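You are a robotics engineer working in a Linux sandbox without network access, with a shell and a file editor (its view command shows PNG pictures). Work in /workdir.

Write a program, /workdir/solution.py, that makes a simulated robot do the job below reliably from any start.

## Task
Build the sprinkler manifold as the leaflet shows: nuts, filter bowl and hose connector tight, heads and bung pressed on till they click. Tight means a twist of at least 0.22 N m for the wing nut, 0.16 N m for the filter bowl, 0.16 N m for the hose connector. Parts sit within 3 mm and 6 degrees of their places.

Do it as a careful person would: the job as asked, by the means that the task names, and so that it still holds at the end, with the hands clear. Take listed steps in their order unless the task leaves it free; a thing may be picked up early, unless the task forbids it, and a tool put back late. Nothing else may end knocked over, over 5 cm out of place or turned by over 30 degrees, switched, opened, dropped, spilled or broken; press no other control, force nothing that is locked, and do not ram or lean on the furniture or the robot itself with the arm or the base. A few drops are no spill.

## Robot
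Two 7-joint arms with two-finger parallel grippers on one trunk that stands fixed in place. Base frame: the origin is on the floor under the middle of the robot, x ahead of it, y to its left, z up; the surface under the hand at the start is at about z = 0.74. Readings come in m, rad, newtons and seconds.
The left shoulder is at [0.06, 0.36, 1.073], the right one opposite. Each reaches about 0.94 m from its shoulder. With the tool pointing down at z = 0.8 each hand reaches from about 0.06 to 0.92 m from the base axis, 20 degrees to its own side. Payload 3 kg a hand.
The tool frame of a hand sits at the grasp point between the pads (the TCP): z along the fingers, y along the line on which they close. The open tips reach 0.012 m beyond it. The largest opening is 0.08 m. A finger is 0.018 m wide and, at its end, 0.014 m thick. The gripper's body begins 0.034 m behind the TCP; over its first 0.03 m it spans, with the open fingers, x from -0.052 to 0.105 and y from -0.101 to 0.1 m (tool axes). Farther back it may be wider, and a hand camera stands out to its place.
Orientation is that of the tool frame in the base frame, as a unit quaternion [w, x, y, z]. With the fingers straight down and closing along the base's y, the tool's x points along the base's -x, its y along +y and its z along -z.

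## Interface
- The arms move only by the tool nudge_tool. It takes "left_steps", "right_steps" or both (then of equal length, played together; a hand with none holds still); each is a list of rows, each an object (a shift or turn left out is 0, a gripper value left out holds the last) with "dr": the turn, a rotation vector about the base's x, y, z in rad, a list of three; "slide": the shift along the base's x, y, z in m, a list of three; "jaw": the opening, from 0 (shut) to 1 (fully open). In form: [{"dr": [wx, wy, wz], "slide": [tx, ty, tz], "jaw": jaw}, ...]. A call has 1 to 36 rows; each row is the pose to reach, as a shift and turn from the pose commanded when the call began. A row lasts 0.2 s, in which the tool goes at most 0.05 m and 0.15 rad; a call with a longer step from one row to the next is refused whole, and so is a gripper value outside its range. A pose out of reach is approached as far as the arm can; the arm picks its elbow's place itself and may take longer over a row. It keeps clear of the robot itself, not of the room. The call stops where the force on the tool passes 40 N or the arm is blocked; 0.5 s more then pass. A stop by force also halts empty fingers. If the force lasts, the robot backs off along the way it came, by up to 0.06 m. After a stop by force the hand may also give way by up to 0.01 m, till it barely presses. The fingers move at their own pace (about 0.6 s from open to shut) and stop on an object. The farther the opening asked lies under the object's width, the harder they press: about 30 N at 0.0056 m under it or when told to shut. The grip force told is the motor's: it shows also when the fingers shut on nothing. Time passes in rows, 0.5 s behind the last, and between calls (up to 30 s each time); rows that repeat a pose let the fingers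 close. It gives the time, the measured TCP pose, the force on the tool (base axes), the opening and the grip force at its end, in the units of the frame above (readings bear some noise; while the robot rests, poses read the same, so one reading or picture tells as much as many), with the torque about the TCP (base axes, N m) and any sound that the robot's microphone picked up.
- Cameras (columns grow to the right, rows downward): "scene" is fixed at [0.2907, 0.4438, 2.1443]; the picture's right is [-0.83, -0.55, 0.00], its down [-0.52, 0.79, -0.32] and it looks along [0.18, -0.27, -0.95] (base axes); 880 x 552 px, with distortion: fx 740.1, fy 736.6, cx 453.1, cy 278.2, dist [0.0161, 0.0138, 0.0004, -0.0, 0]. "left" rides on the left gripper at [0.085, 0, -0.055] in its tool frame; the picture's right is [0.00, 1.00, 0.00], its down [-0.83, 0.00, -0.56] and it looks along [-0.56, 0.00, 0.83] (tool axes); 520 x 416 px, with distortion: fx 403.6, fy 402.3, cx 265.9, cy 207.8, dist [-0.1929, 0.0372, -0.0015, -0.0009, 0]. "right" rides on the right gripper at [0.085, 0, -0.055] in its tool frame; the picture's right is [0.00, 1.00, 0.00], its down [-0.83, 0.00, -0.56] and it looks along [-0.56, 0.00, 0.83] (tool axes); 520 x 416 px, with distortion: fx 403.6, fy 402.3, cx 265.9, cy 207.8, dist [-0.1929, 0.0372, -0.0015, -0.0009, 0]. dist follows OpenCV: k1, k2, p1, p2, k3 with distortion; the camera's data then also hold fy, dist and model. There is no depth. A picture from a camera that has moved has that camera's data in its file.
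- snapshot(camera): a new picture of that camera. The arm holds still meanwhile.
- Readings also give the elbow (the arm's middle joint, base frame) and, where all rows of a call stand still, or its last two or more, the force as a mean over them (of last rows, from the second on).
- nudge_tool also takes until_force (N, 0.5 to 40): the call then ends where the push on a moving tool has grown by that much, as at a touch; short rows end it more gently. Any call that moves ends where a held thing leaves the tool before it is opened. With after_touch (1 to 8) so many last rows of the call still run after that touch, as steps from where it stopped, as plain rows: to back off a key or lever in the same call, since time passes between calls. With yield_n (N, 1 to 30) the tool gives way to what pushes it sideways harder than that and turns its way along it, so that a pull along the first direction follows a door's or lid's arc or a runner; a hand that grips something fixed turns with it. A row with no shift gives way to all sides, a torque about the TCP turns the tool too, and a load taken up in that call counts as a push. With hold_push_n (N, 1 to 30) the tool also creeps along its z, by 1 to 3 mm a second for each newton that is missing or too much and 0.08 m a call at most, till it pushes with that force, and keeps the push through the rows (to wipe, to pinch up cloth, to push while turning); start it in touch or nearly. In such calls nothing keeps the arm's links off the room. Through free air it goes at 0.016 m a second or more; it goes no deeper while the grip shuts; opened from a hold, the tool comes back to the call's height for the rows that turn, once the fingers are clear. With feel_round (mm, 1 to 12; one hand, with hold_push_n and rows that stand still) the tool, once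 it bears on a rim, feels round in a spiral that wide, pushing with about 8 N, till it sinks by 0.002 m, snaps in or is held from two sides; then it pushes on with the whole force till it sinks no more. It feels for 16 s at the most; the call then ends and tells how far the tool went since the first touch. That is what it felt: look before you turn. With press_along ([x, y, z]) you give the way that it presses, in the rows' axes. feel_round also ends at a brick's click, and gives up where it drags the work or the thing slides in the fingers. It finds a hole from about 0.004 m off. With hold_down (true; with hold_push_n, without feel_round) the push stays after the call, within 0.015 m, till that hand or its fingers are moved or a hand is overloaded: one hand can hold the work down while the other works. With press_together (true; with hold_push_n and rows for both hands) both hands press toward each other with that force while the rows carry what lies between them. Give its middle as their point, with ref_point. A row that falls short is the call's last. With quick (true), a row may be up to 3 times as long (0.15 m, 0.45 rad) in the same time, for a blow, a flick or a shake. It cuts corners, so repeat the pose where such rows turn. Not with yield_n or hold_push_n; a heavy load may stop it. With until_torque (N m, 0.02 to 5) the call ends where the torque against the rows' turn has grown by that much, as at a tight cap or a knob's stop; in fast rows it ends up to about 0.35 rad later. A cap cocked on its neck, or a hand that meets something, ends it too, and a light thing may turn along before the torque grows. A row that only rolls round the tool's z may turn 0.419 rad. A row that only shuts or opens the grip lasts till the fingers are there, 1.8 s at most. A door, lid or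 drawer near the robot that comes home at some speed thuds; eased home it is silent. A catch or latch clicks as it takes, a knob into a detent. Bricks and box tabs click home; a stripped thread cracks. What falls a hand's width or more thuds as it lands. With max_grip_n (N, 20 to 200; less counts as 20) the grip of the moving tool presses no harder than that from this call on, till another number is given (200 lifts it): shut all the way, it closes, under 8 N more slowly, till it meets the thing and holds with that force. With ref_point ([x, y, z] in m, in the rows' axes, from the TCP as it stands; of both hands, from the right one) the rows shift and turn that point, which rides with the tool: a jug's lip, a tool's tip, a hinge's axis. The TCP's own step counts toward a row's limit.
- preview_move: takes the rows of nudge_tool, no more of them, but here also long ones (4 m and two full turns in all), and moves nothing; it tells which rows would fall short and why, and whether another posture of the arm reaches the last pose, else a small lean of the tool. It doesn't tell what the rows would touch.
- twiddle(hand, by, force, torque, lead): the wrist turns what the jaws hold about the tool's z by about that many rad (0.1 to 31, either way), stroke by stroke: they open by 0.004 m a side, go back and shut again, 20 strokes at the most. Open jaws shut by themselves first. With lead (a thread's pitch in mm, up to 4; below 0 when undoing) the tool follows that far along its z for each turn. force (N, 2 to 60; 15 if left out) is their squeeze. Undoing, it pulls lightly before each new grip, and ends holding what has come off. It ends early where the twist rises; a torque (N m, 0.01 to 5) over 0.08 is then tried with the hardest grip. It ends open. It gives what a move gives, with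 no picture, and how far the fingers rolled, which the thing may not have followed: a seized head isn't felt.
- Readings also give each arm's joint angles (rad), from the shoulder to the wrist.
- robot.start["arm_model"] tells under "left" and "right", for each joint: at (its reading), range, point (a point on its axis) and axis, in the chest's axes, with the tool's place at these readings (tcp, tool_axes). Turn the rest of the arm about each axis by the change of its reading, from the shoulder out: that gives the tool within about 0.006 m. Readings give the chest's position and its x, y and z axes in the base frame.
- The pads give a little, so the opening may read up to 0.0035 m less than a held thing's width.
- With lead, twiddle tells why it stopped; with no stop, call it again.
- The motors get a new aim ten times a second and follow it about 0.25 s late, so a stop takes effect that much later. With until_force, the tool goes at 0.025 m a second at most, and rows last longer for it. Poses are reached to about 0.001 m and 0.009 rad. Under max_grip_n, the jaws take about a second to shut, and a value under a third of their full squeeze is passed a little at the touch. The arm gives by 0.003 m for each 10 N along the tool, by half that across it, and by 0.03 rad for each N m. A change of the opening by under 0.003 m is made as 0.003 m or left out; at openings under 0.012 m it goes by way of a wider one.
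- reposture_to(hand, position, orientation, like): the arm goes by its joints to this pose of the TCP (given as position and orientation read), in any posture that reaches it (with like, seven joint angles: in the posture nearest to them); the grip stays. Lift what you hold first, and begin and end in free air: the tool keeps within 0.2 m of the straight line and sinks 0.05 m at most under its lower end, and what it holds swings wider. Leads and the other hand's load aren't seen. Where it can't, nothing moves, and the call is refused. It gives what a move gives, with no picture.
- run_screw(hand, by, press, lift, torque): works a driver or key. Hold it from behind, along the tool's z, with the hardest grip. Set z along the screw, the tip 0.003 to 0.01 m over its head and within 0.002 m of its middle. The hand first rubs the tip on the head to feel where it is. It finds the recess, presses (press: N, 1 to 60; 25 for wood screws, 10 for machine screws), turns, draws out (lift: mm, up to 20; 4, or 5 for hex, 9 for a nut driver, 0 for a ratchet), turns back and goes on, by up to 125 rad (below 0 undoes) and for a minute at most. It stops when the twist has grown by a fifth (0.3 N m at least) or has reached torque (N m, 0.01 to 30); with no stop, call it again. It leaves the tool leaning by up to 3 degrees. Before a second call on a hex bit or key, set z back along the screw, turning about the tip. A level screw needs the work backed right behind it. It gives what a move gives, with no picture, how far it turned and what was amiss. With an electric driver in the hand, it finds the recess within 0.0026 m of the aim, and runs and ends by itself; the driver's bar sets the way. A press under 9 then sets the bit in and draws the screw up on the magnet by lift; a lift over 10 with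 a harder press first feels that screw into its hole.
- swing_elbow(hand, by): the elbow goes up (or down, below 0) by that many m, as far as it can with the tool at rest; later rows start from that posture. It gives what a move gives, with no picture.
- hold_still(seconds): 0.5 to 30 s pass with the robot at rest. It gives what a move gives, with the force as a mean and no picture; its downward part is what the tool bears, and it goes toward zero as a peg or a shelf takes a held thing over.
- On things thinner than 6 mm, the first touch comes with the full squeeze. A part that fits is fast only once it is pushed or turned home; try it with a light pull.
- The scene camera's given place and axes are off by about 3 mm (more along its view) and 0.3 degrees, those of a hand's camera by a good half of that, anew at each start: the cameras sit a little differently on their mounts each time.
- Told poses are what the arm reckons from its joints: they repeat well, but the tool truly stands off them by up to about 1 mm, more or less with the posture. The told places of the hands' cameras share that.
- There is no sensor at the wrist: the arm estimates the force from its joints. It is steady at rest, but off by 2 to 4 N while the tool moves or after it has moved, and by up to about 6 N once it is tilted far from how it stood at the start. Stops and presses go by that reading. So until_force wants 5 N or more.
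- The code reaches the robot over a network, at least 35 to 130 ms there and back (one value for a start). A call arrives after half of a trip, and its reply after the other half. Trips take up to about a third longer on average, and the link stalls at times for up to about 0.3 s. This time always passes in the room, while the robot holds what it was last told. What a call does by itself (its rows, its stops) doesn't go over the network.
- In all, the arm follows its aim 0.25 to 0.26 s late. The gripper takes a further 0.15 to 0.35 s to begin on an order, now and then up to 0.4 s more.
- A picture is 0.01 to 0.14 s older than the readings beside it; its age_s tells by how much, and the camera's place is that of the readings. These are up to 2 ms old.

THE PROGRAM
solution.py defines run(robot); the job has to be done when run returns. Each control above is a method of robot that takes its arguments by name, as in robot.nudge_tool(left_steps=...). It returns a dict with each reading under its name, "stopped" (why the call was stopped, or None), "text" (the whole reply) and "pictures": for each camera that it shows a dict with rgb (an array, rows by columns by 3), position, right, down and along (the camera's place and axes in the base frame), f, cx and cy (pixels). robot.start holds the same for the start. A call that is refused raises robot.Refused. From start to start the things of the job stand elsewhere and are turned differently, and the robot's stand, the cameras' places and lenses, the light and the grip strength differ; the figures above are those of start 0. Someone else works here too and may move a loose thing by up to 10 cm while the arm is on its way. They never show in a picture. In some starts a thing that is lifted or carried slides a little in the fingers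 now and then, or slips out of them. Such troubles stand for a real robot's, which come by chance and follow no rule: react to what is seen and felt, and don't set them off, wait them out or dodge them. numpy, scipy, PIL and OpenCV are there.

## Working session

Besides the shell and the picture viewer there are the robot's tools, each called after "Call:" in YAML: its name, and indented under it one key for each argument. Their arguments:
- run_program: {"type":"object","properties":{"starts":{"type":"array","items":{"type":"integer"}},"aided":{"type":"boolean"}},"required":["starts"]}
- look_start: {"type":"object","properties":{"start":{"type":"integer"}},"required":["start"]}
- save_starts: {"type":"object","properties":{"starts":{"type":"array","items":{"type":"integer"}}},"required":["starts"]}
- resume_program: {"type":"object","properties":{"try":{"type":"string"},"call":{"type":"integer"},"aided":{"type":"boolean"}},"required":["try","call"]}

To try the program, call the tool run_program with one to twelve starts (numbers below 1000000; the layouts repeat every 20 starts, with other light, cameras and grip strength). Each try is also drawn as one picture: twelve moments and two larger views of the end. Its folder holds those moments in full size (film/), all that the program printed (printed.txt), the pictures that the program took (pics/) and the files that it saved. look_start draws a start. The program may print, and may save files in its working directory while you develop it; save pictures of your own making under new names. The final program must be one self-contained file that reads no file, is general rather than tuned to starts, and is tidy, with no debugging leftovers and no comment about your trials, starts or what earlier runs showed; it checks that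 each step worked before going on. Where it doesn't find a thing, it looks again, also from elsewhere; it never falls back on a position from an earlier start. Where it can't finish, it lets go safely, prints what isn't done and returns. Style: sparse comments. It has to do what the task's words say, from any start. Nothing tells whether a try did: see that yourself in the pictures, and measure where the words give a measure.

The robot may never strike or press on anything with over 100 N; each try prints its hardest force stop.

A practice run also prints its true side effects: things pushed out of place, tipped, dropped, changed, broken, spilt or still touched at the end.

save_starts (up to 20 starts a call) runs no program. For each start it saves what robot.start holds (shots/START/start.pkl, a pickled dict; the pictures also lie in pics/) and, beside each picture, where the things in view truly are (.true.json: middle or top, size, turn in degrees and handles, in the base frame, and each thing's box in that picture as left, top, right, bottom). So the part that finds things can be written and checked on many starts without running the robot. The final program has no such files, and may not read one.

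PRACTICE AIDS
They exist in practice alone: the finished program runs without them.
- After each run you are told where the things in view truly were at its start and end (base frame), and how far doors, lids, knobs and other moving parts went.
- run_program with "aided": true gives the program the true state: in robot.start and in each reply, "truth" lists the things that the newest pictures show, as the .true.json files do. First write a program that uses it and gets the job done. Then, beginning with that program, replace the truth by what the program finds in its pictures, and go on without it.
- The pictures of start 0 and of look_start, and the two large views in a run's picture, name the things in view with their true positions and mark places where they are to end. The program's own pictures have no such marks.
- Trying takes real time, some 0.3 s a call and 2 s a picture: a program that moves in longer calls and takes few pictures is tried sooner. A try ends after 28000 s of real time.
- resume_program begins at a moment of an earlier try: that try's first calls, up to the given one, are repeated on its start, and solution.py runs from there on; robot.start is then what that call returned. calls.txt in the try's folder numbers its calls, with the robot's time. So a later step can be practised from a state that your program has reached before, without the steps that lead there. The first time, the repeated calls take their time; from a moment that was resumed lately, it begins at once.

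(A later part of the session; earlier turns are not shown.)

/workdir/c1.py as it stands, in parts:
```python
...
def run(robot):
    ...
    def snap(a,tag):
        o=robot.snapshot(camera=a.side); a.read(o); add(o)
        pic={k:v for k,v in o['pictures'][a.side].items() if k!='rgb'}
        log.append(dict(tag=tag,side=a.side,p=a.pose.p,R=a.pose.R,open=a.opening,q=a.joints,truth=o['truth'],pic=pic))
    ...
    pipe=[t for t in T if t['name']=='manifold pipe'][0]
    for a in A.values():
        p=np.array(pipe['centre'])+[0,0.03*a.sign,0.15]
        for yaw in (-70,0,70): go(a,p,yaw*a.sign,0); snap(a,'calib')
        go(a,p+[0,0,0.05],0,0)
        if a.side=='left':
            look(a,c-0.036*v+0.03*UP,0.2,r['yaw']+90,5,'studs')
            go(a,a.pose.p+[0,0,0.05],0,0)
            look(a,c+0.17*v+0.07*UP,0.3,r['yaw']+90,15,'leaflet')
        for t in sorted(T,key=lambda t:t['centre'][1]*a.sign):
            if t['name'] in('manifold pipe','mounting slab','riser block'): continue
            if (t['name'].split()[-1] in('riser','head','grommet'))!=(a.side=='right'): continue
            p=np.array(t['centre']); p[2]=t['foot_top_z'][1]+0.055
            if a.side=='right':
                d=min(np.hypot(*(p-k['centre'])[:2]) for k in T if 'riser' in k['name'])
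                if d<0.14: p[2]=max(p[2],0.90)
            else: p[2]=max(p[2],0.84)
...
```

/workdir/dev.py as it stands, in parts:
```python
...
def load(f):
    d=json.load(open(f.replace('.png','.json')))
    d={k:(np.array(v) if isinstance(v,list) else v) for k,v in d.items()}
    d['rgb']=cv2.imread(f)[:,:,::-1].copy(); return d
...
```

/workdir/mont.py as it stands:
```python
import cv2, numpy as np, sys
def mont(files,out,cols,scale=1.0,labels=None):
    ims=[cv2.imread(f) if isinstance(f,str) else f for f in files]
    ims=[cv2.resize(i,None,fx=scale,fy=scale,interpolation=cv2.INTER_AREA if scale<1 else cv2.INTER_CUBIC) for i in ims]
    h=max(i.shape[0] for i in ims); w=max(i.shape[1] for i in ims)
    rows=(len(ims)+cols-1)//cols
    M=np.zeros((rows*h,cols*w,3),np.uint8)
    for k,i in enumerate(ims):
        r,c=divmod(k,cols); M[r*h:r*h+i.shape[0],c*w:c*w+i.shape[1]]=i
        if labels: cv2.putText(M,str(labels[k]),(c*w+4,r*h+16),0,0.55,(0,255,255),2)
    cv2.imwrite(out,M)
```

View /workdir/v/a.png

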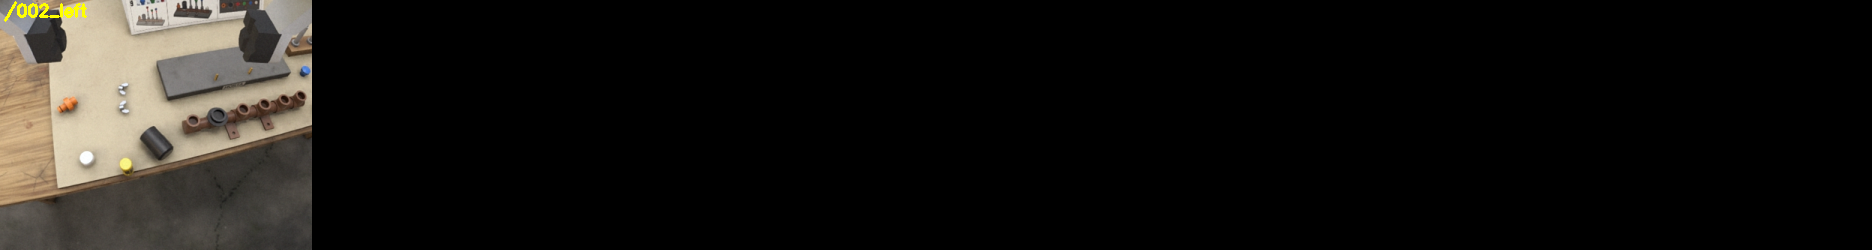

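```bash
cd /workdir; sed -i 's/o=robot.snapshot(camera=a.side); a.read(o); add(o)/o=robot.snapshot(camera=a.side); add(o)/' c1.py; cat src/a_base.py src/e_arm.py c1.py > solution.py
```

```text
(no output)
```

Call:
run_program:
  starts: [20,29]
  aided: true

```text
start 20: the program ran to its end; ended at 74 s after 63 calls; force stops 0; side effects: none; picture: runs/007_start20/film.png
truly, at the start (base frame, m): manifold pipe middle [0.53, 0.013, 0.775], turned -96.0 degrees; rubber grommet middle [0.487, -0.171, 0.763], turned 161.0 degrees; long riser middle [0.679, -0.3, 0.818], turned -96.0 degrees; rubber grommet middle [0.53, -0.242, 0.763], turned -159.0 degrees; short riser middle [0.745, -0.403, 0.762], turned 50.0 degrees; rubber grommet middle [0.451, -0.335, 0.763], turned -150.0 degrees; medium riser middle [0.686, -0.24, 0.808], turned -96.0 degrees; filter screen middle [0.518, 0.237, 0.779], turned 4.0 degrees; wing nut middle [0.564, 0.304, 0.759], turned -125.0 degrees; wing nut middle [0.555, 0.368, 0.759], turned -53.0 degrees; red sprinkler head middle [0.598, -0.25, 0.765], turned -165.0 degrees; green sprinkler head middle [0.541, -0.177, 0.765], turned 154.0 degrees; blue sprinkler head middle [0.584, -0.091, 0.765], turned -14.0 degrees; filter bowl middle [0.687, 0.37, 0.773], turned -179.0 degrees; hose connector middle [0.754, 0.35, 0.768], turned 78.0 degrees; flushing bung middle [0.842, 0.352, 0.765], turned 54.0 degrees
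truly, at the end (base frame, m): manifold pipe middle [0.53, 0.013, 0.775], turned -96.0 degrees; rubber grommet middle [0.487, -0.171, 0.763], turned 161.0 degrees; long riser middle [0.679, -0.3, 0.818], turned -96.0 degrees; rubber grommet middle [0.53, -0.242, 0.763], turned -159.0 degrees; short riser middle [0.745, -0.403, 0.762], turned 50.0 degrees; rubber grommet middle [0.451, -0.335, 0.763], turned -150.0 degrees; medium riser middle [0.686, -0.24, 0.808], turned -96.0 degrees; filter screen middle [0.518, 0.237, 0.779], turned 4.0 degrees; wing nut middle [0.564, 0.304, 0.759], turned -125.0 degrees; wing nut middle [0.555, 0.368, 0.759], turned -53.0 degrees; red sprinkler head middle [0.598, -0.25, 0.765], turned -165.0 degrees; green sprinkler head middle [0.541, -0.177, 0.765], turned 154.0 degrees; blue sprinkler head middle [0.577, -0.042, 0.765], turned -18.0 degrees; filter bowl middle [0.687, 0.37, 0.773], turned -179.0 degrees; hose connector middle [0.754, 0.35, 0.768], turned 78.0 degrees; flushing bung middle [0.842, 0.352, 0.765], turned 54.0 degrees

start 29: the program ran to its end; ended at 71 s after 61 calls; force stops 0; side effects: none; picture: runs/007_start29/film.png
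truly, at the start (base frame, m): manifold pipe middle [0.627, -0.02, 0.775], turned -88.0 degrees; rubber grommet middle [0.597, -0.453, 0.763], turned 142.0 degrees; long riser middle [0.819, -0.307, 0.818], turned -88.0 degrees; rubber grommet middle [0.612, -0.224, 0.763], turned -17.0 degrees; short riser middle [0.736, -0.415, 0.792], turned -129.0 degrees; rubber grommet middle [0.776, -0.477, 0.753], turned -32.0 degrees; medium riser middle [0.817, -0.247, 0.808], turned -88.0 degrees; filter screen middle [0.57, 0.274, 0.779], turned 141.0 degrees; wing nut middle [0.717, 0.259, 0.759], turned 5.0 degrees; wing nut middle [0.768, 0.252, 0.759], turned -23.0 degrees; red sprinkler head middle [0.86, -0.506, 0.753], turned 75.0 degrees; green sprinkler head middle [0.633, -0.387, 0.765], turned 17.0 degrees; blue sprinkler head middle [0.728, -0.238, 0.765], turned -22.0 degrees; filter bowl middle [0.608, 0.203, 0.773], turned 27.0 degrees; hose connector middle [0.747, 0.389, 0.768], turned 118.0 degrees; flushing bung middle [0.607, 0.354, 0.765], turned 153.0 degrees
truly, at the end (base frame, m): manifold pipe middle [0.627, -0.02, 0.775], turned -88.0 degrees; rubber grommet middle [0.597, -0.453, 0.763], turned 142.0 degrees; long riser middle [0.819, -0.307, 0.818], turned -88.0 degrees; rubber grommet middle [0.612, -0.224, 0.763], turned -17.0 degrees; short riser middle [0.736, -0.415, 0.792], turned -129.0 degrees; rubber grommet middle [0.776, -0.477, 0.753], turned -32.0 degrees; medium riser middle [0.817, -0.247, 0.808], turned -88.0 degrees; filter screen middle [0.57, 0.274, 0.779], turned 141.0 degrees; wing nut middle [0.768, 0.252, 0.759], turned -23.0 degrees; red sprinkler head middle [0.86, -0.506, 0.753], turned 75.0 degrees; green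 sprinkler head middle [0.633, -0.387, 0.765], turned 17.0 degrees; blue sprinkler head middle [0.728, -0.238, 0.765], turned -22.0 degrees; filter bowl middle [0.608, 0.203, 0.773], turned 27.0 degrees; hose connector middle [0.747, 0.389, 0.768], turned 118.0 degrees; flushing bung middle [0.607, 0.354, 0.765], turned 153.0 degrees; riser block middle [0.819, -0.307, 0.764], turned -88.0 degrees
noreach leaflet
```

```bash
cd /workdir; d=$(ls -d runs/* | tail -1); ls $d; python3 -c "
from mont import *
import glob
f=sorted(glob.glob('$d/pics/*.png'))[3:]
mont([cv2.imread(x)[::-1,::-1].copy() for x in f],'v/a.png',6,0.6,[x[-13:-4] for x in f])"
```

```text
calls.txt
film
film.png
log.pkl
pics
printed.txt
solution.py
```

View /workdir/v/a.png

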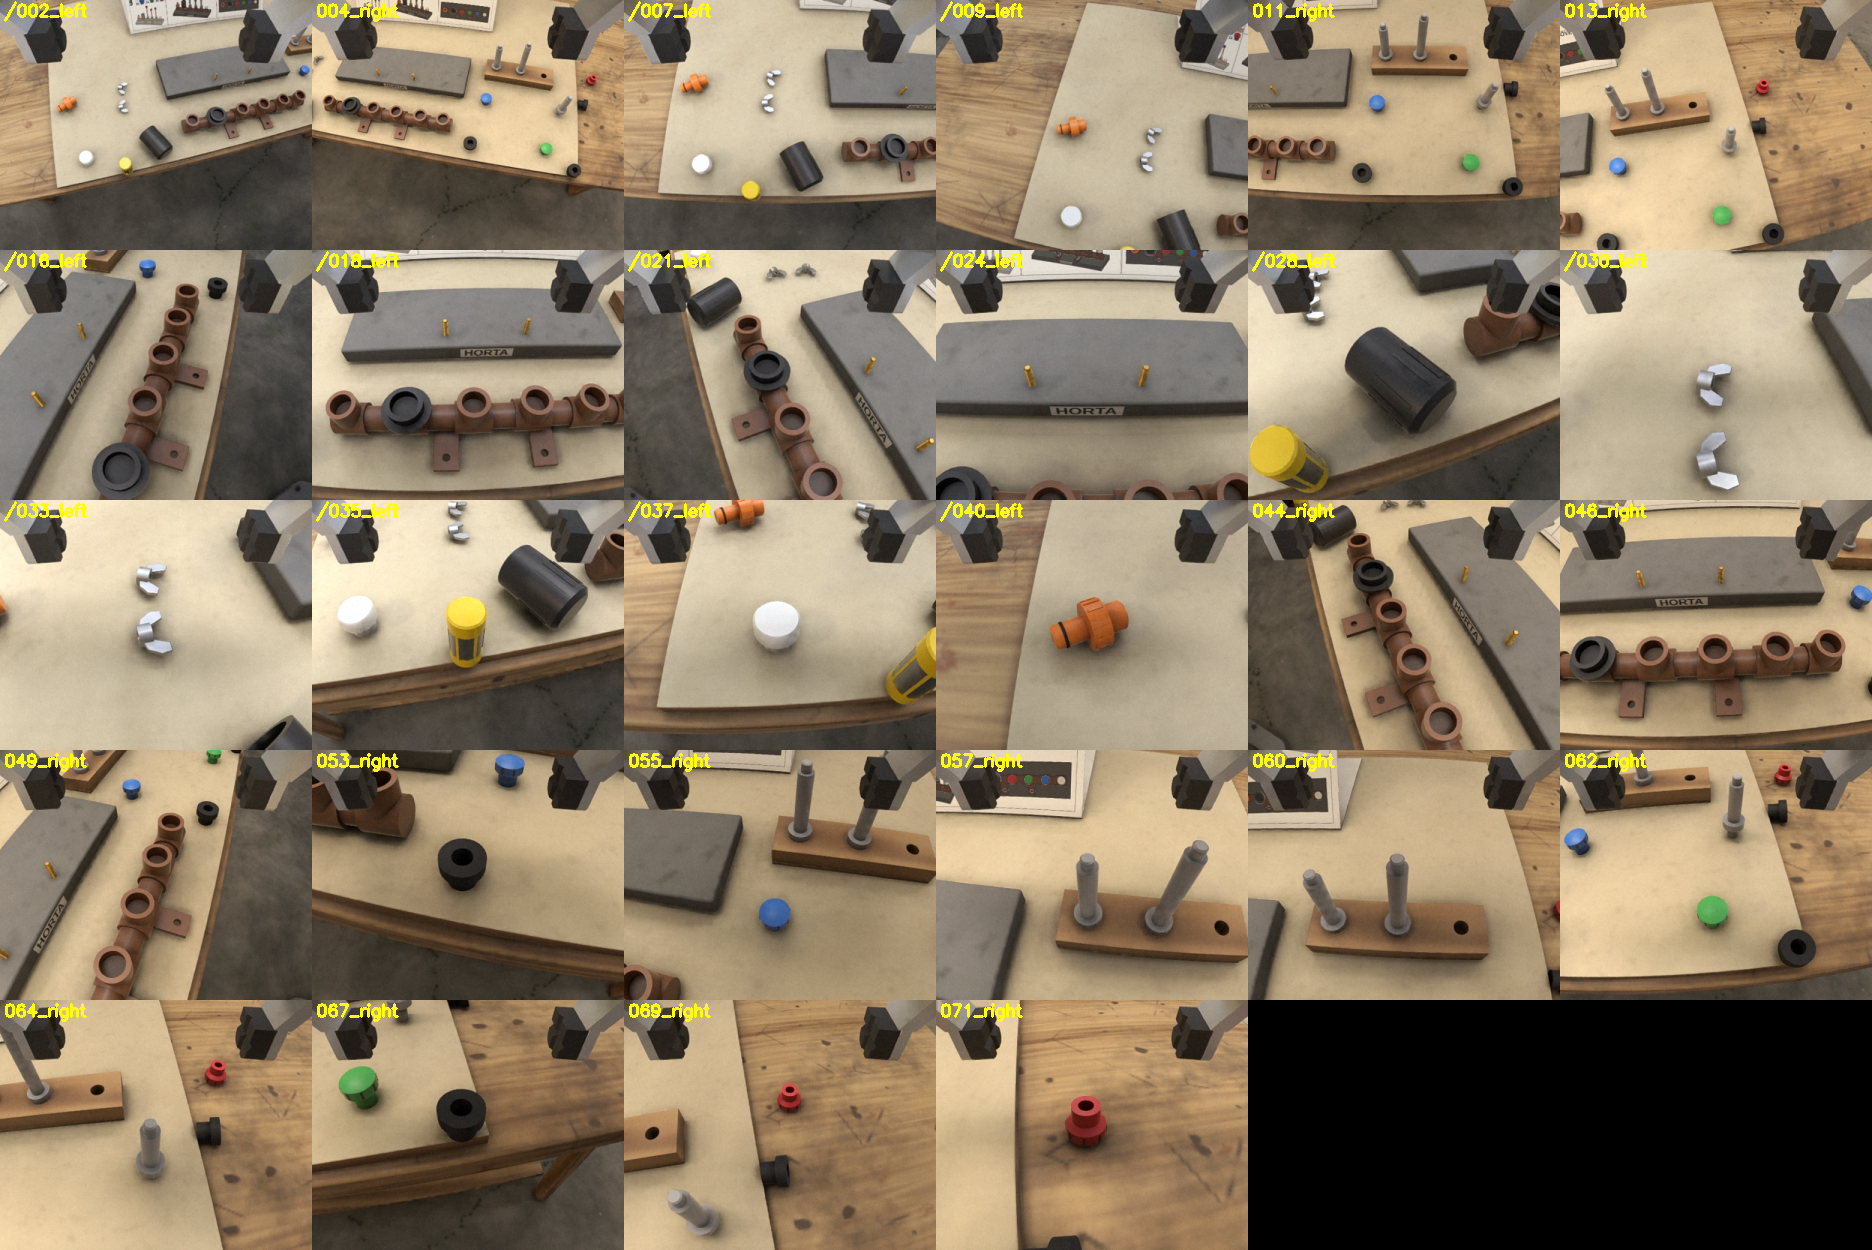

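```bash
cd /workdir; sed -i "s/look(a,c+0.17\*v+0.07\*UP,0.3,r\['yaw'\]+90,15,'leaflet')/look(a,c+0.19*v+0.09*UP,0.42,r['yaw']+90,22,'leaflet')/" c1.py; cat src/a_base.py src/e_arm.py c1.py > solution.py
```

```text
(no output)
```

Call:
run_program:
  starts: [21,22,24,25,27,31,32,35,37,38]
  aided: true

```text
start 21: the program ran to its end; ended at 70 s after 63 calls; force stops 0; side effects: none; picture: runs/008_start21/film.png
truly, at the start (base frame, m): manifold pipe middle [0.636, 0.055, 0.775], turned -95.0 degrees; rubber grommet middle [0.635, -0.311, 0.763], turned 27.0 degrees; long riser middle [0.794, -0.252, 0.818], turned -95.0 degrees; rubber grommet middle [0.721, -0.339, 0.763], turned 71.0 degrees; short riser middle [0.653, -0.361, 0.792], turned -56.0 degrees; rubber grommet middle [0.589, -0.358, 0.763], turned -22.0 degrees; medium riser middle [0.798, -0.193, 0.808], turned -95.0 degrees; filter screen middle [0.698, 0.373, 0.779], turned -52.0 degrees; wing nut middle [0.708, 0.322, 0.759], turned 70.0 degrees; wing nut middle [0.852, 0.427, 0.759], turned 63.0 degrees; red sprinkler head middle [0.571, -0.157, 0.765], turned 77.0 degrees; green sprinkler head middle [0.571, -0.235, 0.765], turned 148.0 degrees; blue sprinkler head middle [0.569, -0.294, 0.765], turned 141.0 degrees; filter bowl middle [0.811, 0.358, 0.773], turned -37.0 degrees; hose connector middle [0.788, 0.299, 0.768], turned -2.0 degrees; flushing bung middle [0.634, 0.248, 0.765], turned 3.0 degrees
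truly, at the end (base frame, m): manifold pipe middle [0.636, 0.055, 0.775], turned -95.0 degrees; rubber grommet middle [0.635, -0.311, 0.763], turned 27.0 degrees; long riser middle [0.794, -0.252, 0.818], turned -95.0 degrees; rubber grommet middle [0.721, -0.339, 0.763], turned 71.0 degrees; short riser middle [0.653, -0.361, 0.792], turned -56.0 degrees; rubber grommet middle [0.589, -0.358, 0.763], turned -22.0 degrees; medium riser middle [0.798, -0.193, 0.808], turned -95.0 degrees; filter screen middle [0.698, 0.373, 0.779], turned -52.0 degrees; wing nut middle [0.708, 0.322, 0.759], turned 70.0 degrees; wing nut middle [0.852, 0.427, 0.759], turned 63.0 degrees; red sprinkler head middle [0.571, -0.157, 0.765], turned 77.0 degrees; green sprinkler head middle [0.571, -0.235, 0.765], turned 148.0 degrees; blue sprinkler head middle [0.569, -0.294, 0.765], turned 141.0 degrees; filter bowl middle [0.811, 0.358, 0.773], turned -37.0 degrees; hose connector middle [0.788, 0.299, 0.768], turned -2.0 degrees; flushing bung middle [0.634, 0.248, 0.765], turned 3.0 degrees

start 22: the program ran to its end; ended at 68 s after 62 calls; force stops 0; side effects: none; picture: runs/008_start22/film.png
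truly, at the start (base frame, m): manifold pipe middle [0.477, 0.055, 0.775], turned 93.0 degrees; rubber grommet middle [0.561, -0.08, 0.763], turned 93.0 degrees; long riser middle [0.704, -0.174, 0.818], turned -85.0 degrees; rubber grommet middle [0.702, -0.297, 0.763], turned -38.0 degrees; short riser middle [0.653, -0.174, 0.792], turned 69.0 degrees; rubber grommet middle [0.504, -0.322, 0.763], turned -56.0 degrees; medium riser middle [0.699, -0.115, 0.808], turned -85.0 degrees; filter screen middle [0.443, 0.311, 0.779], turned 134.0 degrees; wing nut middle [0.55, 0.091, 0.759], turned -51.0 degrees; wing nut middle [0.551, 0.377, 0.759], turned -63.0 degrees; red sprinkler head middle [0.624, -0.315, 0.765], turned -86.0 degrees; green sprinkler head middle [0.55, -0.272, 0.765], turned 177.0 degrees; blue sprinkler head middle [0.604, -0.123, 0.765], turned -85.0 degrees; filter bowl middle [0.726, 0.503, 0.773], turned 41.0 degrees; hose connector middle [0.621, 0.368, 0.768], turned -128.0 degrees; flushing bung middle [0.535, 0.472, 0.765], turned 100.0 degrees
truly, at the end (base frame, m): manifold pipe middle [0.477, 0.055, 0.775], turned 93.0 degrees; rubber grommet middle [0.561, -0.08, 0.763], turned 93.0 degrees; long riser middle [0.704, -0.174, 0.818], turned -85.0 degrees; rubber grommet middle [0.702, -0.297, 0.763], turned -38.0 degrees; short riser middle [0.653, -0.174, 0.792], turned 69.0 degrees; rubber grommet middle [0.504, -0.322, 0.763], turned -56.0 degrees; medium riser middle [0.699, -0.115, 0.808], turned -85.0 degrees; filter screen middle [0.443, 0.311, 0.779], turned 134.0 degrees; wing nut middle [0.55, 0.091, 0.759], turned -51.0 degrees; wing nut middle [0.551, 0.377, 0.759], turned -63.0 degrees; red sprinkler head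 middle [0.624, -0.315, 0.765], turned -86.0 degrees; green sprinkler head middle [0.55, -0.272, 0.765], turned 177.0 degrees; blue sprinkler head middle [0.604, -0.123, 0.765], turned -85.0 degrees; filter bowl middle [0.726, 0.503, 0.773], turned 41.0 degrees; hose connector middle [0.621, 0.368, 0.768], turned -128.0 degrees; flushing bung middle [0.535, 0.472, 0.765], turned 100.0 degrees

start 24: the program ran to its end; ended at 78 s after 63 calls; force stops 0; side effects: none; picture: runs/008_start24/film.png
truly, at the start (base frame, m): manifold pipe middle [0.648, 0.117, 0.775], turned -89.0 degrees; rubber grommet middle [0.655, -0.217, 0.763], turned -25.0 degrees; long riser middle [0.834, -0.175, 0.818], turned -89.0 degrees; rubber grommet middle [0.683, -0.321, 0.763], turned 79.0 degrees; short riser middle [0.784, -0.086, 0.792], turned -91.0 degrees; rubber grommet middle [0.725, -0.108, 0.763], turned 90.0 degrees; medium riser middle [0.833, -0.115, 0.808], turned -89.0 degrees; filter screen middle [0.606, 0.402, 0.779], turned -73.0 degrees; wing nut middle [0.616, 0.352, 0.759], turned -15.0 degrees; wing nut middle [0.802, 0.52, 0.759], turned -68.0 degrees; red sprinkler head middle [0.629, -0.134, 0.765], turned 135.0 degrees; green sprinkler head middle [0.736, -0.219, 0.765], turned -169.0 degrees; blue sprinkler head middle [0.856, -0.293, 0.765], turned 59.0 degrees; filter bowl middle [0.9, 0.511, 0.773], turned -34.0 degrees; hose connector middle [0.66, 0.48, 0.768], turned -2.0 degrees; flushing bung middle [0.711, 0.475, 0.765], turned -91.0 degrees
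truly, at the end (base frame, m): manifold pipe middle [0.648, 0.117, 0.775], turned -89.0 degrees; rubber grommet middle [0.655, -0.217, 0.763], turned -25.0 degrees; long riser middle [0.834, -0.175, 0.818], turned -89.0 degrees; rubber grommet middle [0.683, -0.321, 0.763], turned 79.0 degrees; short riser middle [0.784, -0.086, 0.792], turned -91.0 degrees; rubber grommet middle [0.725, -0.108, 0.763], turned 90.0 degrees; medium riser middle [0.833, -0.115, 0.808], turned -89.0 degrees; filter screen middle [0.606, 0.402, 0.779], turned -73.0 degrees; wing nut middle [0.616, 0.352, 0.759], turned -15.0 degrees; wing nut middle [0.802, 0.52, 0.759], turned -68.0 degrees; red sprinkler head middle [0.629, -0.134, 0.765], turned 135.0 degrees; green sprinkler head middle [0.736, -0.219, 0.765], turned -169.0 degrees; blue sprinkler head middle [0.856, -0.293, 0.765], turned 59.0 degrees; filter bowl middle [0.9, 0.511, 0.773], turned -34.0 degrees; hose connector middle [0.66, 0.48, 0.768], turned -2.0 degrees; flushing bung middle [0.711, 0.475, 0.765], turned -91.0 degrees

start 25: the program ran to its end; ended at 73 s after 63 calls; force stops 0; side effects: none; picture: runs/008_start25/film.png
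truly, at the start (base frame, m): manifold pipe middle [0.536, 0.035, 0.775], turned 84.0 degrees; rubber grommet middle [0.596, -0.31, 0.763], turned -24.0 degrees; long riser middle [0.721, -0.312, 0.818], turned -93.0 degrees; rubber grommet middle [0.51, -0.359, 0.763], turned -87.0 degrees; short riser middle [0.649, -0.418, 0.792], turned 97.0 degrees; rubber grommet middle [0.597, -0.432, 0.763], turned 159.0 degrees; medium riser middle [0.724, -0.252, 0.808], turned -93.0 degrees; filter screen middle [0.548, 0.338, 0.779], turned 158.0 degrees; wing nut middle [0.587, 0.407, 0.759], turned 42.0 degrees; wing nut middle [0.555, 0.276, 0.759], turned 166.0 degrees; red sprinkler head middle [0.712, -0.552, 0.752], turned -11.0 degrees; green sprinkler head middle [0.562, -0.195, 0.765], turned -68.0 degrees; blue sprinkler head middle [0.523, -0.416, 0.765], turned -38.0 degrees; filter bowl middle [0.716, 0.224, 0.773], turned -13.0 degrees; hose connector middle [0.65, 0.368, 0.768], turned -1.0 degrees; flushing bung middle [0.731, 0.392, 0.765], turned 72.0 degrees
truly, at the end (base frame, m): manifold pipe middle [0.536, 0.035, 0.775], turned 84.0 degrees; rubber grommet middle [0.596, -0.31, 0.763], turned -24.0 degrees; long riser middle [0.721, -0.312, 0.818], turned -93.0 degrees; rubber grommet middle [0.51, -0.359, 0.763], turned -87.0 degrees; short riser middle [0.649, -0.418, 0.792], turned 97.0 degrees; rubber grommet middle [0.597, -0.432, 0.763], turned 159.0 degrees; medium riser middle [0.724, -0.252, 0.808], turned -93.0 degrees; filter screen middle [0.548, 0.338, 0.779], turned 158.0 degrees; wing nut middle [0.587, 0.407, 0.759], turned 42.0 degrees; red sprinkler head middle [0.712, -0.552, 0.752], turned -11.0 degrees; green sprinkler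 head middle [0.562, -0.195, 0.765], turned -68.0 degrees; blue sprinkler head middle [0.523, -0.416, 0.765], turned -38.0 degrees; filter bowl middle [0.716, 0.224, 0.773], turned -13.0 degrees; hose connector middle [0.65, 0.368, 0.768], turned -1.0 degrees; flushing bung middle [0.731, 0.392, 0.765], turned 72.0 degrees; riser block middle [0.721, -0.312, 0.764], turned -93.0 degrees

start 27: the program ran to its end; ended at 69 s after 63 calls; force stops 0; side effects: none; picture: runs/008_start27/film.png
truly, at the start (base frame, m): manifold pipe middle [0.59, 0.054, 0.775], turned -90.0 degrees; rubber grommet middle [0.709, -0.24, 0.763], turned 21.0 degrees; long riser middle [0.773, -0.24, 0.818], turned -90.0 degrees; rubber grommet middle [0.573, -0.25, 0.763], turned -135.0 degrees; short riser middle [0.557, -0.374, 0.792], turned -105.0 degrees; rubber grommet middle [0.636, -0.355, 0.763], turned -48.0 degrees; medium riser middle [0.773, -0.18, 0.808], turned -90.0 degrees; filter screen middle [0.744, 0.349, 0.779], turned 171.0 degrees; wing nut middle [0.574, 0.453, 0.759], turned -30.0 degrees; wing nut middle [0.57, 0.402, 0.759], turned -84.0 degrees; red sprinkler head middle [0.543, -0.141, 0.765], turned 83.0 degrees; green sprinkler head middle [0.709, -0.353, 0.765], turned 138.0 degrees; blue sprinkler head middle [0.642, -0.142, 0.765], turned -90.0 degrees; filter bowl middle [0.663, 0.395, 0.773], turned 2.0 degrees; hose connector middle [0.775, 0.422, 0.768], turned 0.0 degrees; flushing bung middle [0.575, 0.252, 0.765], turned 49.0 degrees
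truly, at the end (base frame, m): manifold pipe middle [0.59, 0.054, 0.775], turned -90.0 degrees; rubber grommet middle [0.709, -0.24, 0.763], turned 21.0 degrees; long riser middle [0.773, -0.24, 0.818], turned -90.0 degrees; rubber grommet middle [0.573, -0.25, 0.763], turned -135.0 degrees; short riser middle [0.557, -0.374, 0.792], turned -105.0 degrees; rubber grommet middle [0.636, -0.355, 0.763], turned -48.0 degrees; medium riser middle [0.773, -0.18, 0.808], turned -90.0 degrees; filter screen middle [0.744, 0.349, 0.779], turned 171.0 degrees; wing nut middle [0.574, 0.453, 0.759], turned -30.0 degrees; wing nut middle [0.57, 0.402, 0.759], turned -84.0 degrees; red sprinkler head middle [0.543, -0.141, 0.765], turned 83.0 degrees; green sprinkler head middle [0.709, -0.353, 0.765], turned 138.0 degrees; blue sprinkler head middle [0.642, -0.142, 0.765], turned -90.0 degrees; filter bowl middle [0.663, 0.395, 0.773], turned 2.0 degrees; hose connector middle [0.775, 0.422, 0.768], turned 0.0 degrees; flushing bung middle [0.658, 0.268, 0.765], turned 42.0 degrees

start 31: the program ran to its end; ended at 74 s after 63 calls; force stops 0; side effects: none; picture: runs/008_start31/film.png
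truly, at the start (base frame, m): manifold pipe middle [0.648, 0.014, 0.775], turned -90.0 degrees; rubber grommet middle [0.656, -0.22, 0.763], turned -90.0 degrees; long riser middle [0.831, -0.279, 0.818], turned -90.0 degrees; rubber grommet middle [0.611, -0.253, 0.763], turned -12.0 degrees; short riser middle [0.878, -0.419, 0.792], turned 2.0 degrees; rubber grommet middle [0.74, -0.201, 0.763], turned -22.0 degrees; medium riser middle [0.831, -0.219, 0.808], turned -90.0 degrees; filter screen middle [0.598, 0.313, 0.779], turned 155.0 degrees; wing nut middle [0.698, 0.211, 0.759], turned 64.0 degrees; wing nut middle [0.709, 0.37, 0.759], turned -36.0 degrees; red sprinkler head middle [0.776, -0.353, 0.765], turned 151.0 degrees; green sprinkler head middle [0.715, -0.092, 0.765], turned 90.0 degrees; blue sprinkler head middle [0.648, -0.406, 0.765], turned 162.0 degrees; filter bowl middle [0.772, 0.298, 0.774], turned -93.0 degrees; hose connector middle [0.616, 0.384, 0.768], turned -178.0 degrees; flushing bung middle [0.616, 0.253, 0.765], turned -13.0 degrees
truly, at the end (base frame, m): manifold pipe middle [0.648, 0.014, 0.775], turned -90.0 degrees; rubber grommet middle [0.656, -0.22, 0.763], turned -90.0 degrees; long riser middle [0.831, -0.279, 0.818], turned -90.0 degrees; rubber grommet middle [0.611, -0.253, 0.763], turned -12.0 degrees; short riser middle [0.878, -0.419, 0.792], turned 2.0 degrees; rubber grommet middle [0.74, -0.201, 0.763], turned -22.0 degrees; medium riser middle [0.831, -0.219, 0.808], turned -90.0 degrees; filter screen middle [0.598, 0.313, 0.779], turned 155.0 degrees; wing nut middle [0.698, 0.211, 0.759], turned 64.0 degrees; wing nut middle [0.709, 0.37, 0.759], turned -36.0 degrees; red sprinkler head middle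 [0.776, -0.353, 0.765], turned 151.0 degrees; green sprinkler head middle [0.715, -0.092, 0.765], turned 90.0 degrees; blue sprinkler head middle [0.648, -0.406, 0.765], turned 162.0 degrees; filter bowl middle [0.772, 0.298, 0.774], turned -93.0 degrees; hose connector middle [0.616, 0.384, 0.768], turned -178.0 degrees; flushing bung middle [0.616, 0.253, 0.765], turned -13.0 degrees

start 32: the program ran to its end; ended at 71 s after 63 calls; force stops 0; side effects: none; picture: runs/008_start32/film.png
truly, at the start (base frame, m): manifold pipe middle [0.636, 0.039, 0.775], turned 99.0 degrees; rubber grommet middle [0.723, -0.261, 0.763], turned 155.0 degrees; long riser middle [0.835, -0.304, 0.818], turned -89.0 degrees; rubber grommet middle [0.631, -0.204, 0.763], turned -65.0 degrees; short riser middle [0.795, -0.309, 0.792], turned 106.0 degrees; rubber grommet middle [0.805, -0.454, 0.763], turned 0.0 degrees; medium riser middle [0.834, -0.244, 0.808], turned -89.0 degrees; filter screen middle [0.665, 0.266, 0.779], turned -70.0 degrees; wing nut middle [0.845, 0.398, 0.759], turned -122.0 degrees; wing nut middle [0.656, 0.344, 0.759], turned 12.0 degrees; red sprinkler head middle [0.908, -0.386, 0.765], turned 109.0 degrees; green sprinkler head middle [0.665, -0.419, 0.765], turned -64.0 degrees; blue sprinkler head middle [0.745, -0.357, 0.765], turned 75.0 degrees; filter bowl middle [0.905, 0.369, 0.773], turned -127.0 degrees; hose connector middle [0.784, 0.264, 0.768], turned -5.0 degrees; flushing bung middle [0.768, 0.347, 0.765], turned -145.0 degrees
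truly, at the end (base frame, m): manifold pipe middle [0.636, 0.039, 0.775], turned 99.0 degrees; rubber grommet middle [0.723, -0.261, 0.763], turned 155.0 degrees; long riser middle [0.835, -0.304, 0.818], turned -89.0 degrees; rubber grommet middle [0.631, -0.204, 0.763], turned -65.0 degrees; short riser middle [0.795, -0.309, 0.792], turned 106.0 degrees; rubber grommet middle [0.805, -0.454, 0.763], turned 0.0 degrees; medium riser middle [0.834, -0.244, 0.808], turned -89.0 degrees; filter screen middle [0.665, 0.266, 0.779], turned -70.0 degrees; wing nut middle [0.845, 0.398, 0.759], turned -122.0 degrees; wing nut middle [0.656, 0.344, 0.759], turned 12.0 degrees; red sprinkler head middle [0.908, -0.386, 0.765], turned 109.0 degrees; green sprinkler head middle [0.665, -0.419, 0.765], turned -64.0 degrees; blue sprinkler head middle [0.745, -0.357, 0.765], turned 75.0 degrees; filter bowl middle [0.905, 0.369, 0.773], turned -127.0 degrees; hose connector middle [0.784, 0.264, 0.768], turned -5.0 degrees; flushing bung middle [0.768, 0.347, 0.765], turned -145.0 degrees

start 35: the program ran to its end; ended at 82 s after 65 calls; force stops 0; side effects: none; picture: runs/008_start35/film.png
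truly, at the start (base frame, m): manifold pipe middle [0.649, 0.114, 0.775], turned -90.0 degrees; rubber grommet middle [0.769, -0.312, 0.763], turned -70.0 degrees; long riser middle [0.83, -0.181, 0.818], turned -90.0 degrees; rubber grommet middle [0.617, -0.309, 0.763], turned -91.0 degrees; short riser middle [0.598, -0.163, 0.792], turned 93.0 degrees; rubber grommet middle [0.843, -0.298, 0.763], turned 22.0 degrees; medium riser middle [0.83, -0.121, 0.808], turned -90.0 degrees; filter screen middle [0.722, 0.489, 0.779], turned -109.0 degrees; wing nut middle [0.718, 0.141, 0.759], turned -97.0 degrees; wing nut middle [0.649, 0.465, 0.759], turned -55.0 degrees; red sprinkler head middle [0.919, -0.275, 0.765], turned -13.0 degrees; green sprinkler head middle [0.779, -0.086, 0.765], turned 92.0 degrees; blue sprinkler head middle [0.607, -0.261, 0.765], turned 79.0 degrees; filter bowl middle [0.782, 0.481, 0.773], turned 19.0 degrees; hose connector middle [0.793, 0.355, 0.768], turned -41.0 degrees; flushing bung middle [0.668, 0.521, 0.765], turned 147.0 degrees
truly, at the end (base frame, m): manifold pipe middle [0.649, 0.114, 0.775], turned -90.0 degrees; rubber grommet middle [0.769, -0.312, 0.763], turned -70.0 degrees; long riser middle [0.83, -0.181, 0.818], turned -90.0 degrees; rubber grommet middle [0.617, -0.309, 0.763], turned -91.0 degrees; short riser middle [0.598, -0.163, 0.792], turned 93.0 degrees; rubber grommet middle [0.843, -0.298, 0.763], turned 22.0 degrees; medium riser middle [0.83, -0.121, 0.808], turned -90.0 degrees; filter screen middle [0.722, 0.489, 0.779], turned -109.0 degrees; wing nut middle [0.649, 0.465, 0.759], turned -55.0 degrees; red sprinkler head middle [0.919, -0.275, 0.765], turned -13.0 degrees; green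 sprinkler head middle [0.779, -0.086, 0.765], turned 92.0 degrees; blue sprinkler head middle [0.607, -0.261, 0.765], turned 79.0 degrees; filter bowl middle [0.782, 0.481, 0.773], turned 19.0 degrees; hose connector middle [0.793, 0.355, 0.768], turned -41.0 degrees; flushing bung middle [0.668, 0.521, 0.765], turned 147.0 degrees

start 37: the program ran to its end; ended at 73 s after 64 calls; force stops 0; side effects: none; picture: runs/008_start37/film.png
truly, at the start (base frame, m): manifold pipe middle [0.671, -0.072, 0.775], turned -95.0 degrees; rubber grommet middle [0.7, -0.281, 0.763], turned -119.0 degrees; long riser middle [0.825, -0.382, 0.818], turned -95.0 degrees; rubber grommet middle [0.753, -0.357, 0.763], turned 178.0 degrees; short riser middle [0.863, -0.498, 0.792], turned -27.0 degrees; rubber grommet middle [0.647, -0.357, 0.763], turned -116.0 degrees; medium riser middle [0.831, -0.322, 0.808], turned -95.0 degrees; filter screen middle [0.811, 0.12, 0.779], turned 47.0 degrees; wing nut middle [0.717, 0.141, 0.759], turned -65.0 degrees; wing nut middle [0.67, 0.157, 0.759], turned 123.0 degrees; red sprinkler head middle [0.623, -0.517, 0.765], turned 22.0 degrees; green sprinkler head middle [0.763, -0.516, 0.765], turned 148.0 degrees; blue sprinkler head middle [0.695, -0.388, 0.765], turned 74.0 degrees; filter bowl middle [0.847, 0.32, 0.773], turned 7.0 degrees; hose connector middle [0.782, 0.334, 0.768], turned -46.0 degrees; flushing bung middle [0.664, 0.246, 0.765], turned 78.0 degrees
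truly, at the end (base frame, m): manifold pipe middle [0.671, -0.072, 0.775], turned -95.0 degrees; rubber grommet middle [0.7, -0.281, 0.763], turned -119.0 degrees; long riser middle [0.825, -0.382, 0.818], turned -95.0 degrees; rubber grommet middle [0.753, -0.357, 0.763], turned 178.0 degrees; short riser middle [0.863, -0.498, 0.792], turned -27.0 degrees; rubber grommet middle [0.647, -0.357, 0.763], turned -116.0 degrees; medium riser middle [0.831, -0.322, 0.808], turned -95.0 degrees; filter screen middle [0.811, 0.12, 0.779], turned 47.0 degrees; red sprinkler head middle [0.623, -0.517, 0.765], turned 22.0 degrees; green sprinkler head middle [0.763, -0.516, 0.765], turned 148.0 degrees; blue sprinkler head middle [0.695, -0.388, 0.765], turned 74.0 degrees; filter bowl middle [0.847, 0.32, 0.773], turned 7.0 degrees; hose connector middle [0.782, 0.334, 0.768], turned -46.0 degrees

start 38: the program ran to its end; ended at 71 s after 63 calls; force stops 0; side effects: none; picture: runs/008_start38/film.png
truly, at the start (base frame, m): manifold pipe middle [0.574, 0.127, 0.775], turned 96.0 degrees; rubber grommet middle [0.685, -0.122, 0.763], turned -17.0 degrees; long riser middle [0.767, -0.186, 0.818], turned -88.0 degrees; rubber grommet middle [0.618, -0.154, 0.763], turned -137.0 degrees; short riser middle [0.778, -0.285, 0.792], turned -100.0 degrees; rubber grommet middle [0.549, -0.194, 0.763], turned 171.0 degrees; medium riser middle [0.765, -0.126, 0.808], turned -88.0 degrees; filter screen middle [0.72, 0.423, 0.779], turned -114.0 degrees; wing nut middle [0.706, 0.337, 0.759], turned -98.0 degrees; wing nut middle [0.548, 0.352, 0.759], turned -178.0 degrees; red sprinkler head middle [0.803, -0.329, 0.765], turned 42.0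 degrees; green sprinkler head middle [0.841, -0.263, 0.765], turned 85.0 degrees; blue sprinkler head middle [0.571, -0.335, 0.765], turned -93.0 degrees; filter bowl middle [0.582, 0.443, 0.773], turned 14.0 degrees; hose connector middle [0.716, 0.491, 0.768], turned -168.0 degrees; flushing bung middle [0.798, 0.507, 0.765], turned 62.0 degrees
truly, at the end (base frame, m): manifold pipe middle [0.574, 0.127, 0.775], turned 96.0 degrees; rubber grommet middle [0.685, -0.122, 0.763], turned -17.0 degrees; long riser middle [0.767, -0.186, 0.818], turned -88.0 degrees; rubber grommet middle [0.618, -0.154, 0.763], turned -137.0 degrees; short riser middle [0.778, -0.285, 0.792], turned -100.0 degrees; rubber grommet middle [0.549, -0.194, 0.763], turned 171.0 degrees; medium riser middle [0.765, -0.126, 0.808], turned -88.0 degrees; filter screen middle [0.72, 0.423, 0.779], turned -114.0 degrees; wing nut middle [0.706, 0.337, 0.759], turned -98.0 degrees; wing nut middle [0.548, 0.352, 0.759], turned -178.0 degrees; red sprinkler head middle [0.803, -0.329, 0.765], turned 42.0 degrees; green sprinkler head middle [0.841, -0.263, 0.765], turned 85.0 degrees; blue sprinkler head middle [0.571, -0.335, 0.765], turned -93.0 degrees; filter bowl middle [0.582, 0.443, 0.773], turned 14.0 degrees; hose connector middle [0.716, 0.491, 0.768], turned -168.0 degrees; flushing bung middle [0.798, 0.507, 0.765], turned 62.0 degrees
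```

```bash
cd /workdir; cat >> dev.py <<'E'
def dataset(pat='runs/00[78]_start*'):
    out={}
    for d in sorted(glob.glob(pat)):
        L=pickle.load(open(d+'/log.pkl','rb'))
        f=[x for x in sorted(glob.glob(d+'/pics/*.png')) if '/000_' not in x]
        e=[x for x in L['log'] if x['tag']!='ik']
        assert len(e)==len(f)
        for x,ff in zip(e,f): x['file']=ff
        L['shots']=e; out[int(d.split('start')[1])]=L
    return out
E
python3 -c "
from dev import *
D=dataset()
ims=[cv2.imread(x['file'])[::-1,::-1].copy() for s,L in D.items() for x in L['shots'] if x['tag']=='leaflet']
mont(ims,'v/a.png',4,0.9,[s for s,L in D.items() for x in L['shots'] if x['tag']=='leaflet'])
E=np.array([x['got']-x['q'] for L in D.values() for x in L['log'] if x['tag']=='ik']); print(np.abs(E).max(0).round(2),E.std(0).round(2))
E=np.array([x['at']-x['p'] for L in D.values() for x in L['log'] if x['tag']=='ik']); print(np.abs(E).max(0).round(4),E.std(0).round(5))
"
```

```text
[0.32 0.03 0.33 0.04 0.23 0.02 0.13] [0.1  0.01 0.11 0.01 0.06 0.01 0.04]
[0.0016 0.002  0.0021] [0.00048 0.0006  0.00057]
```

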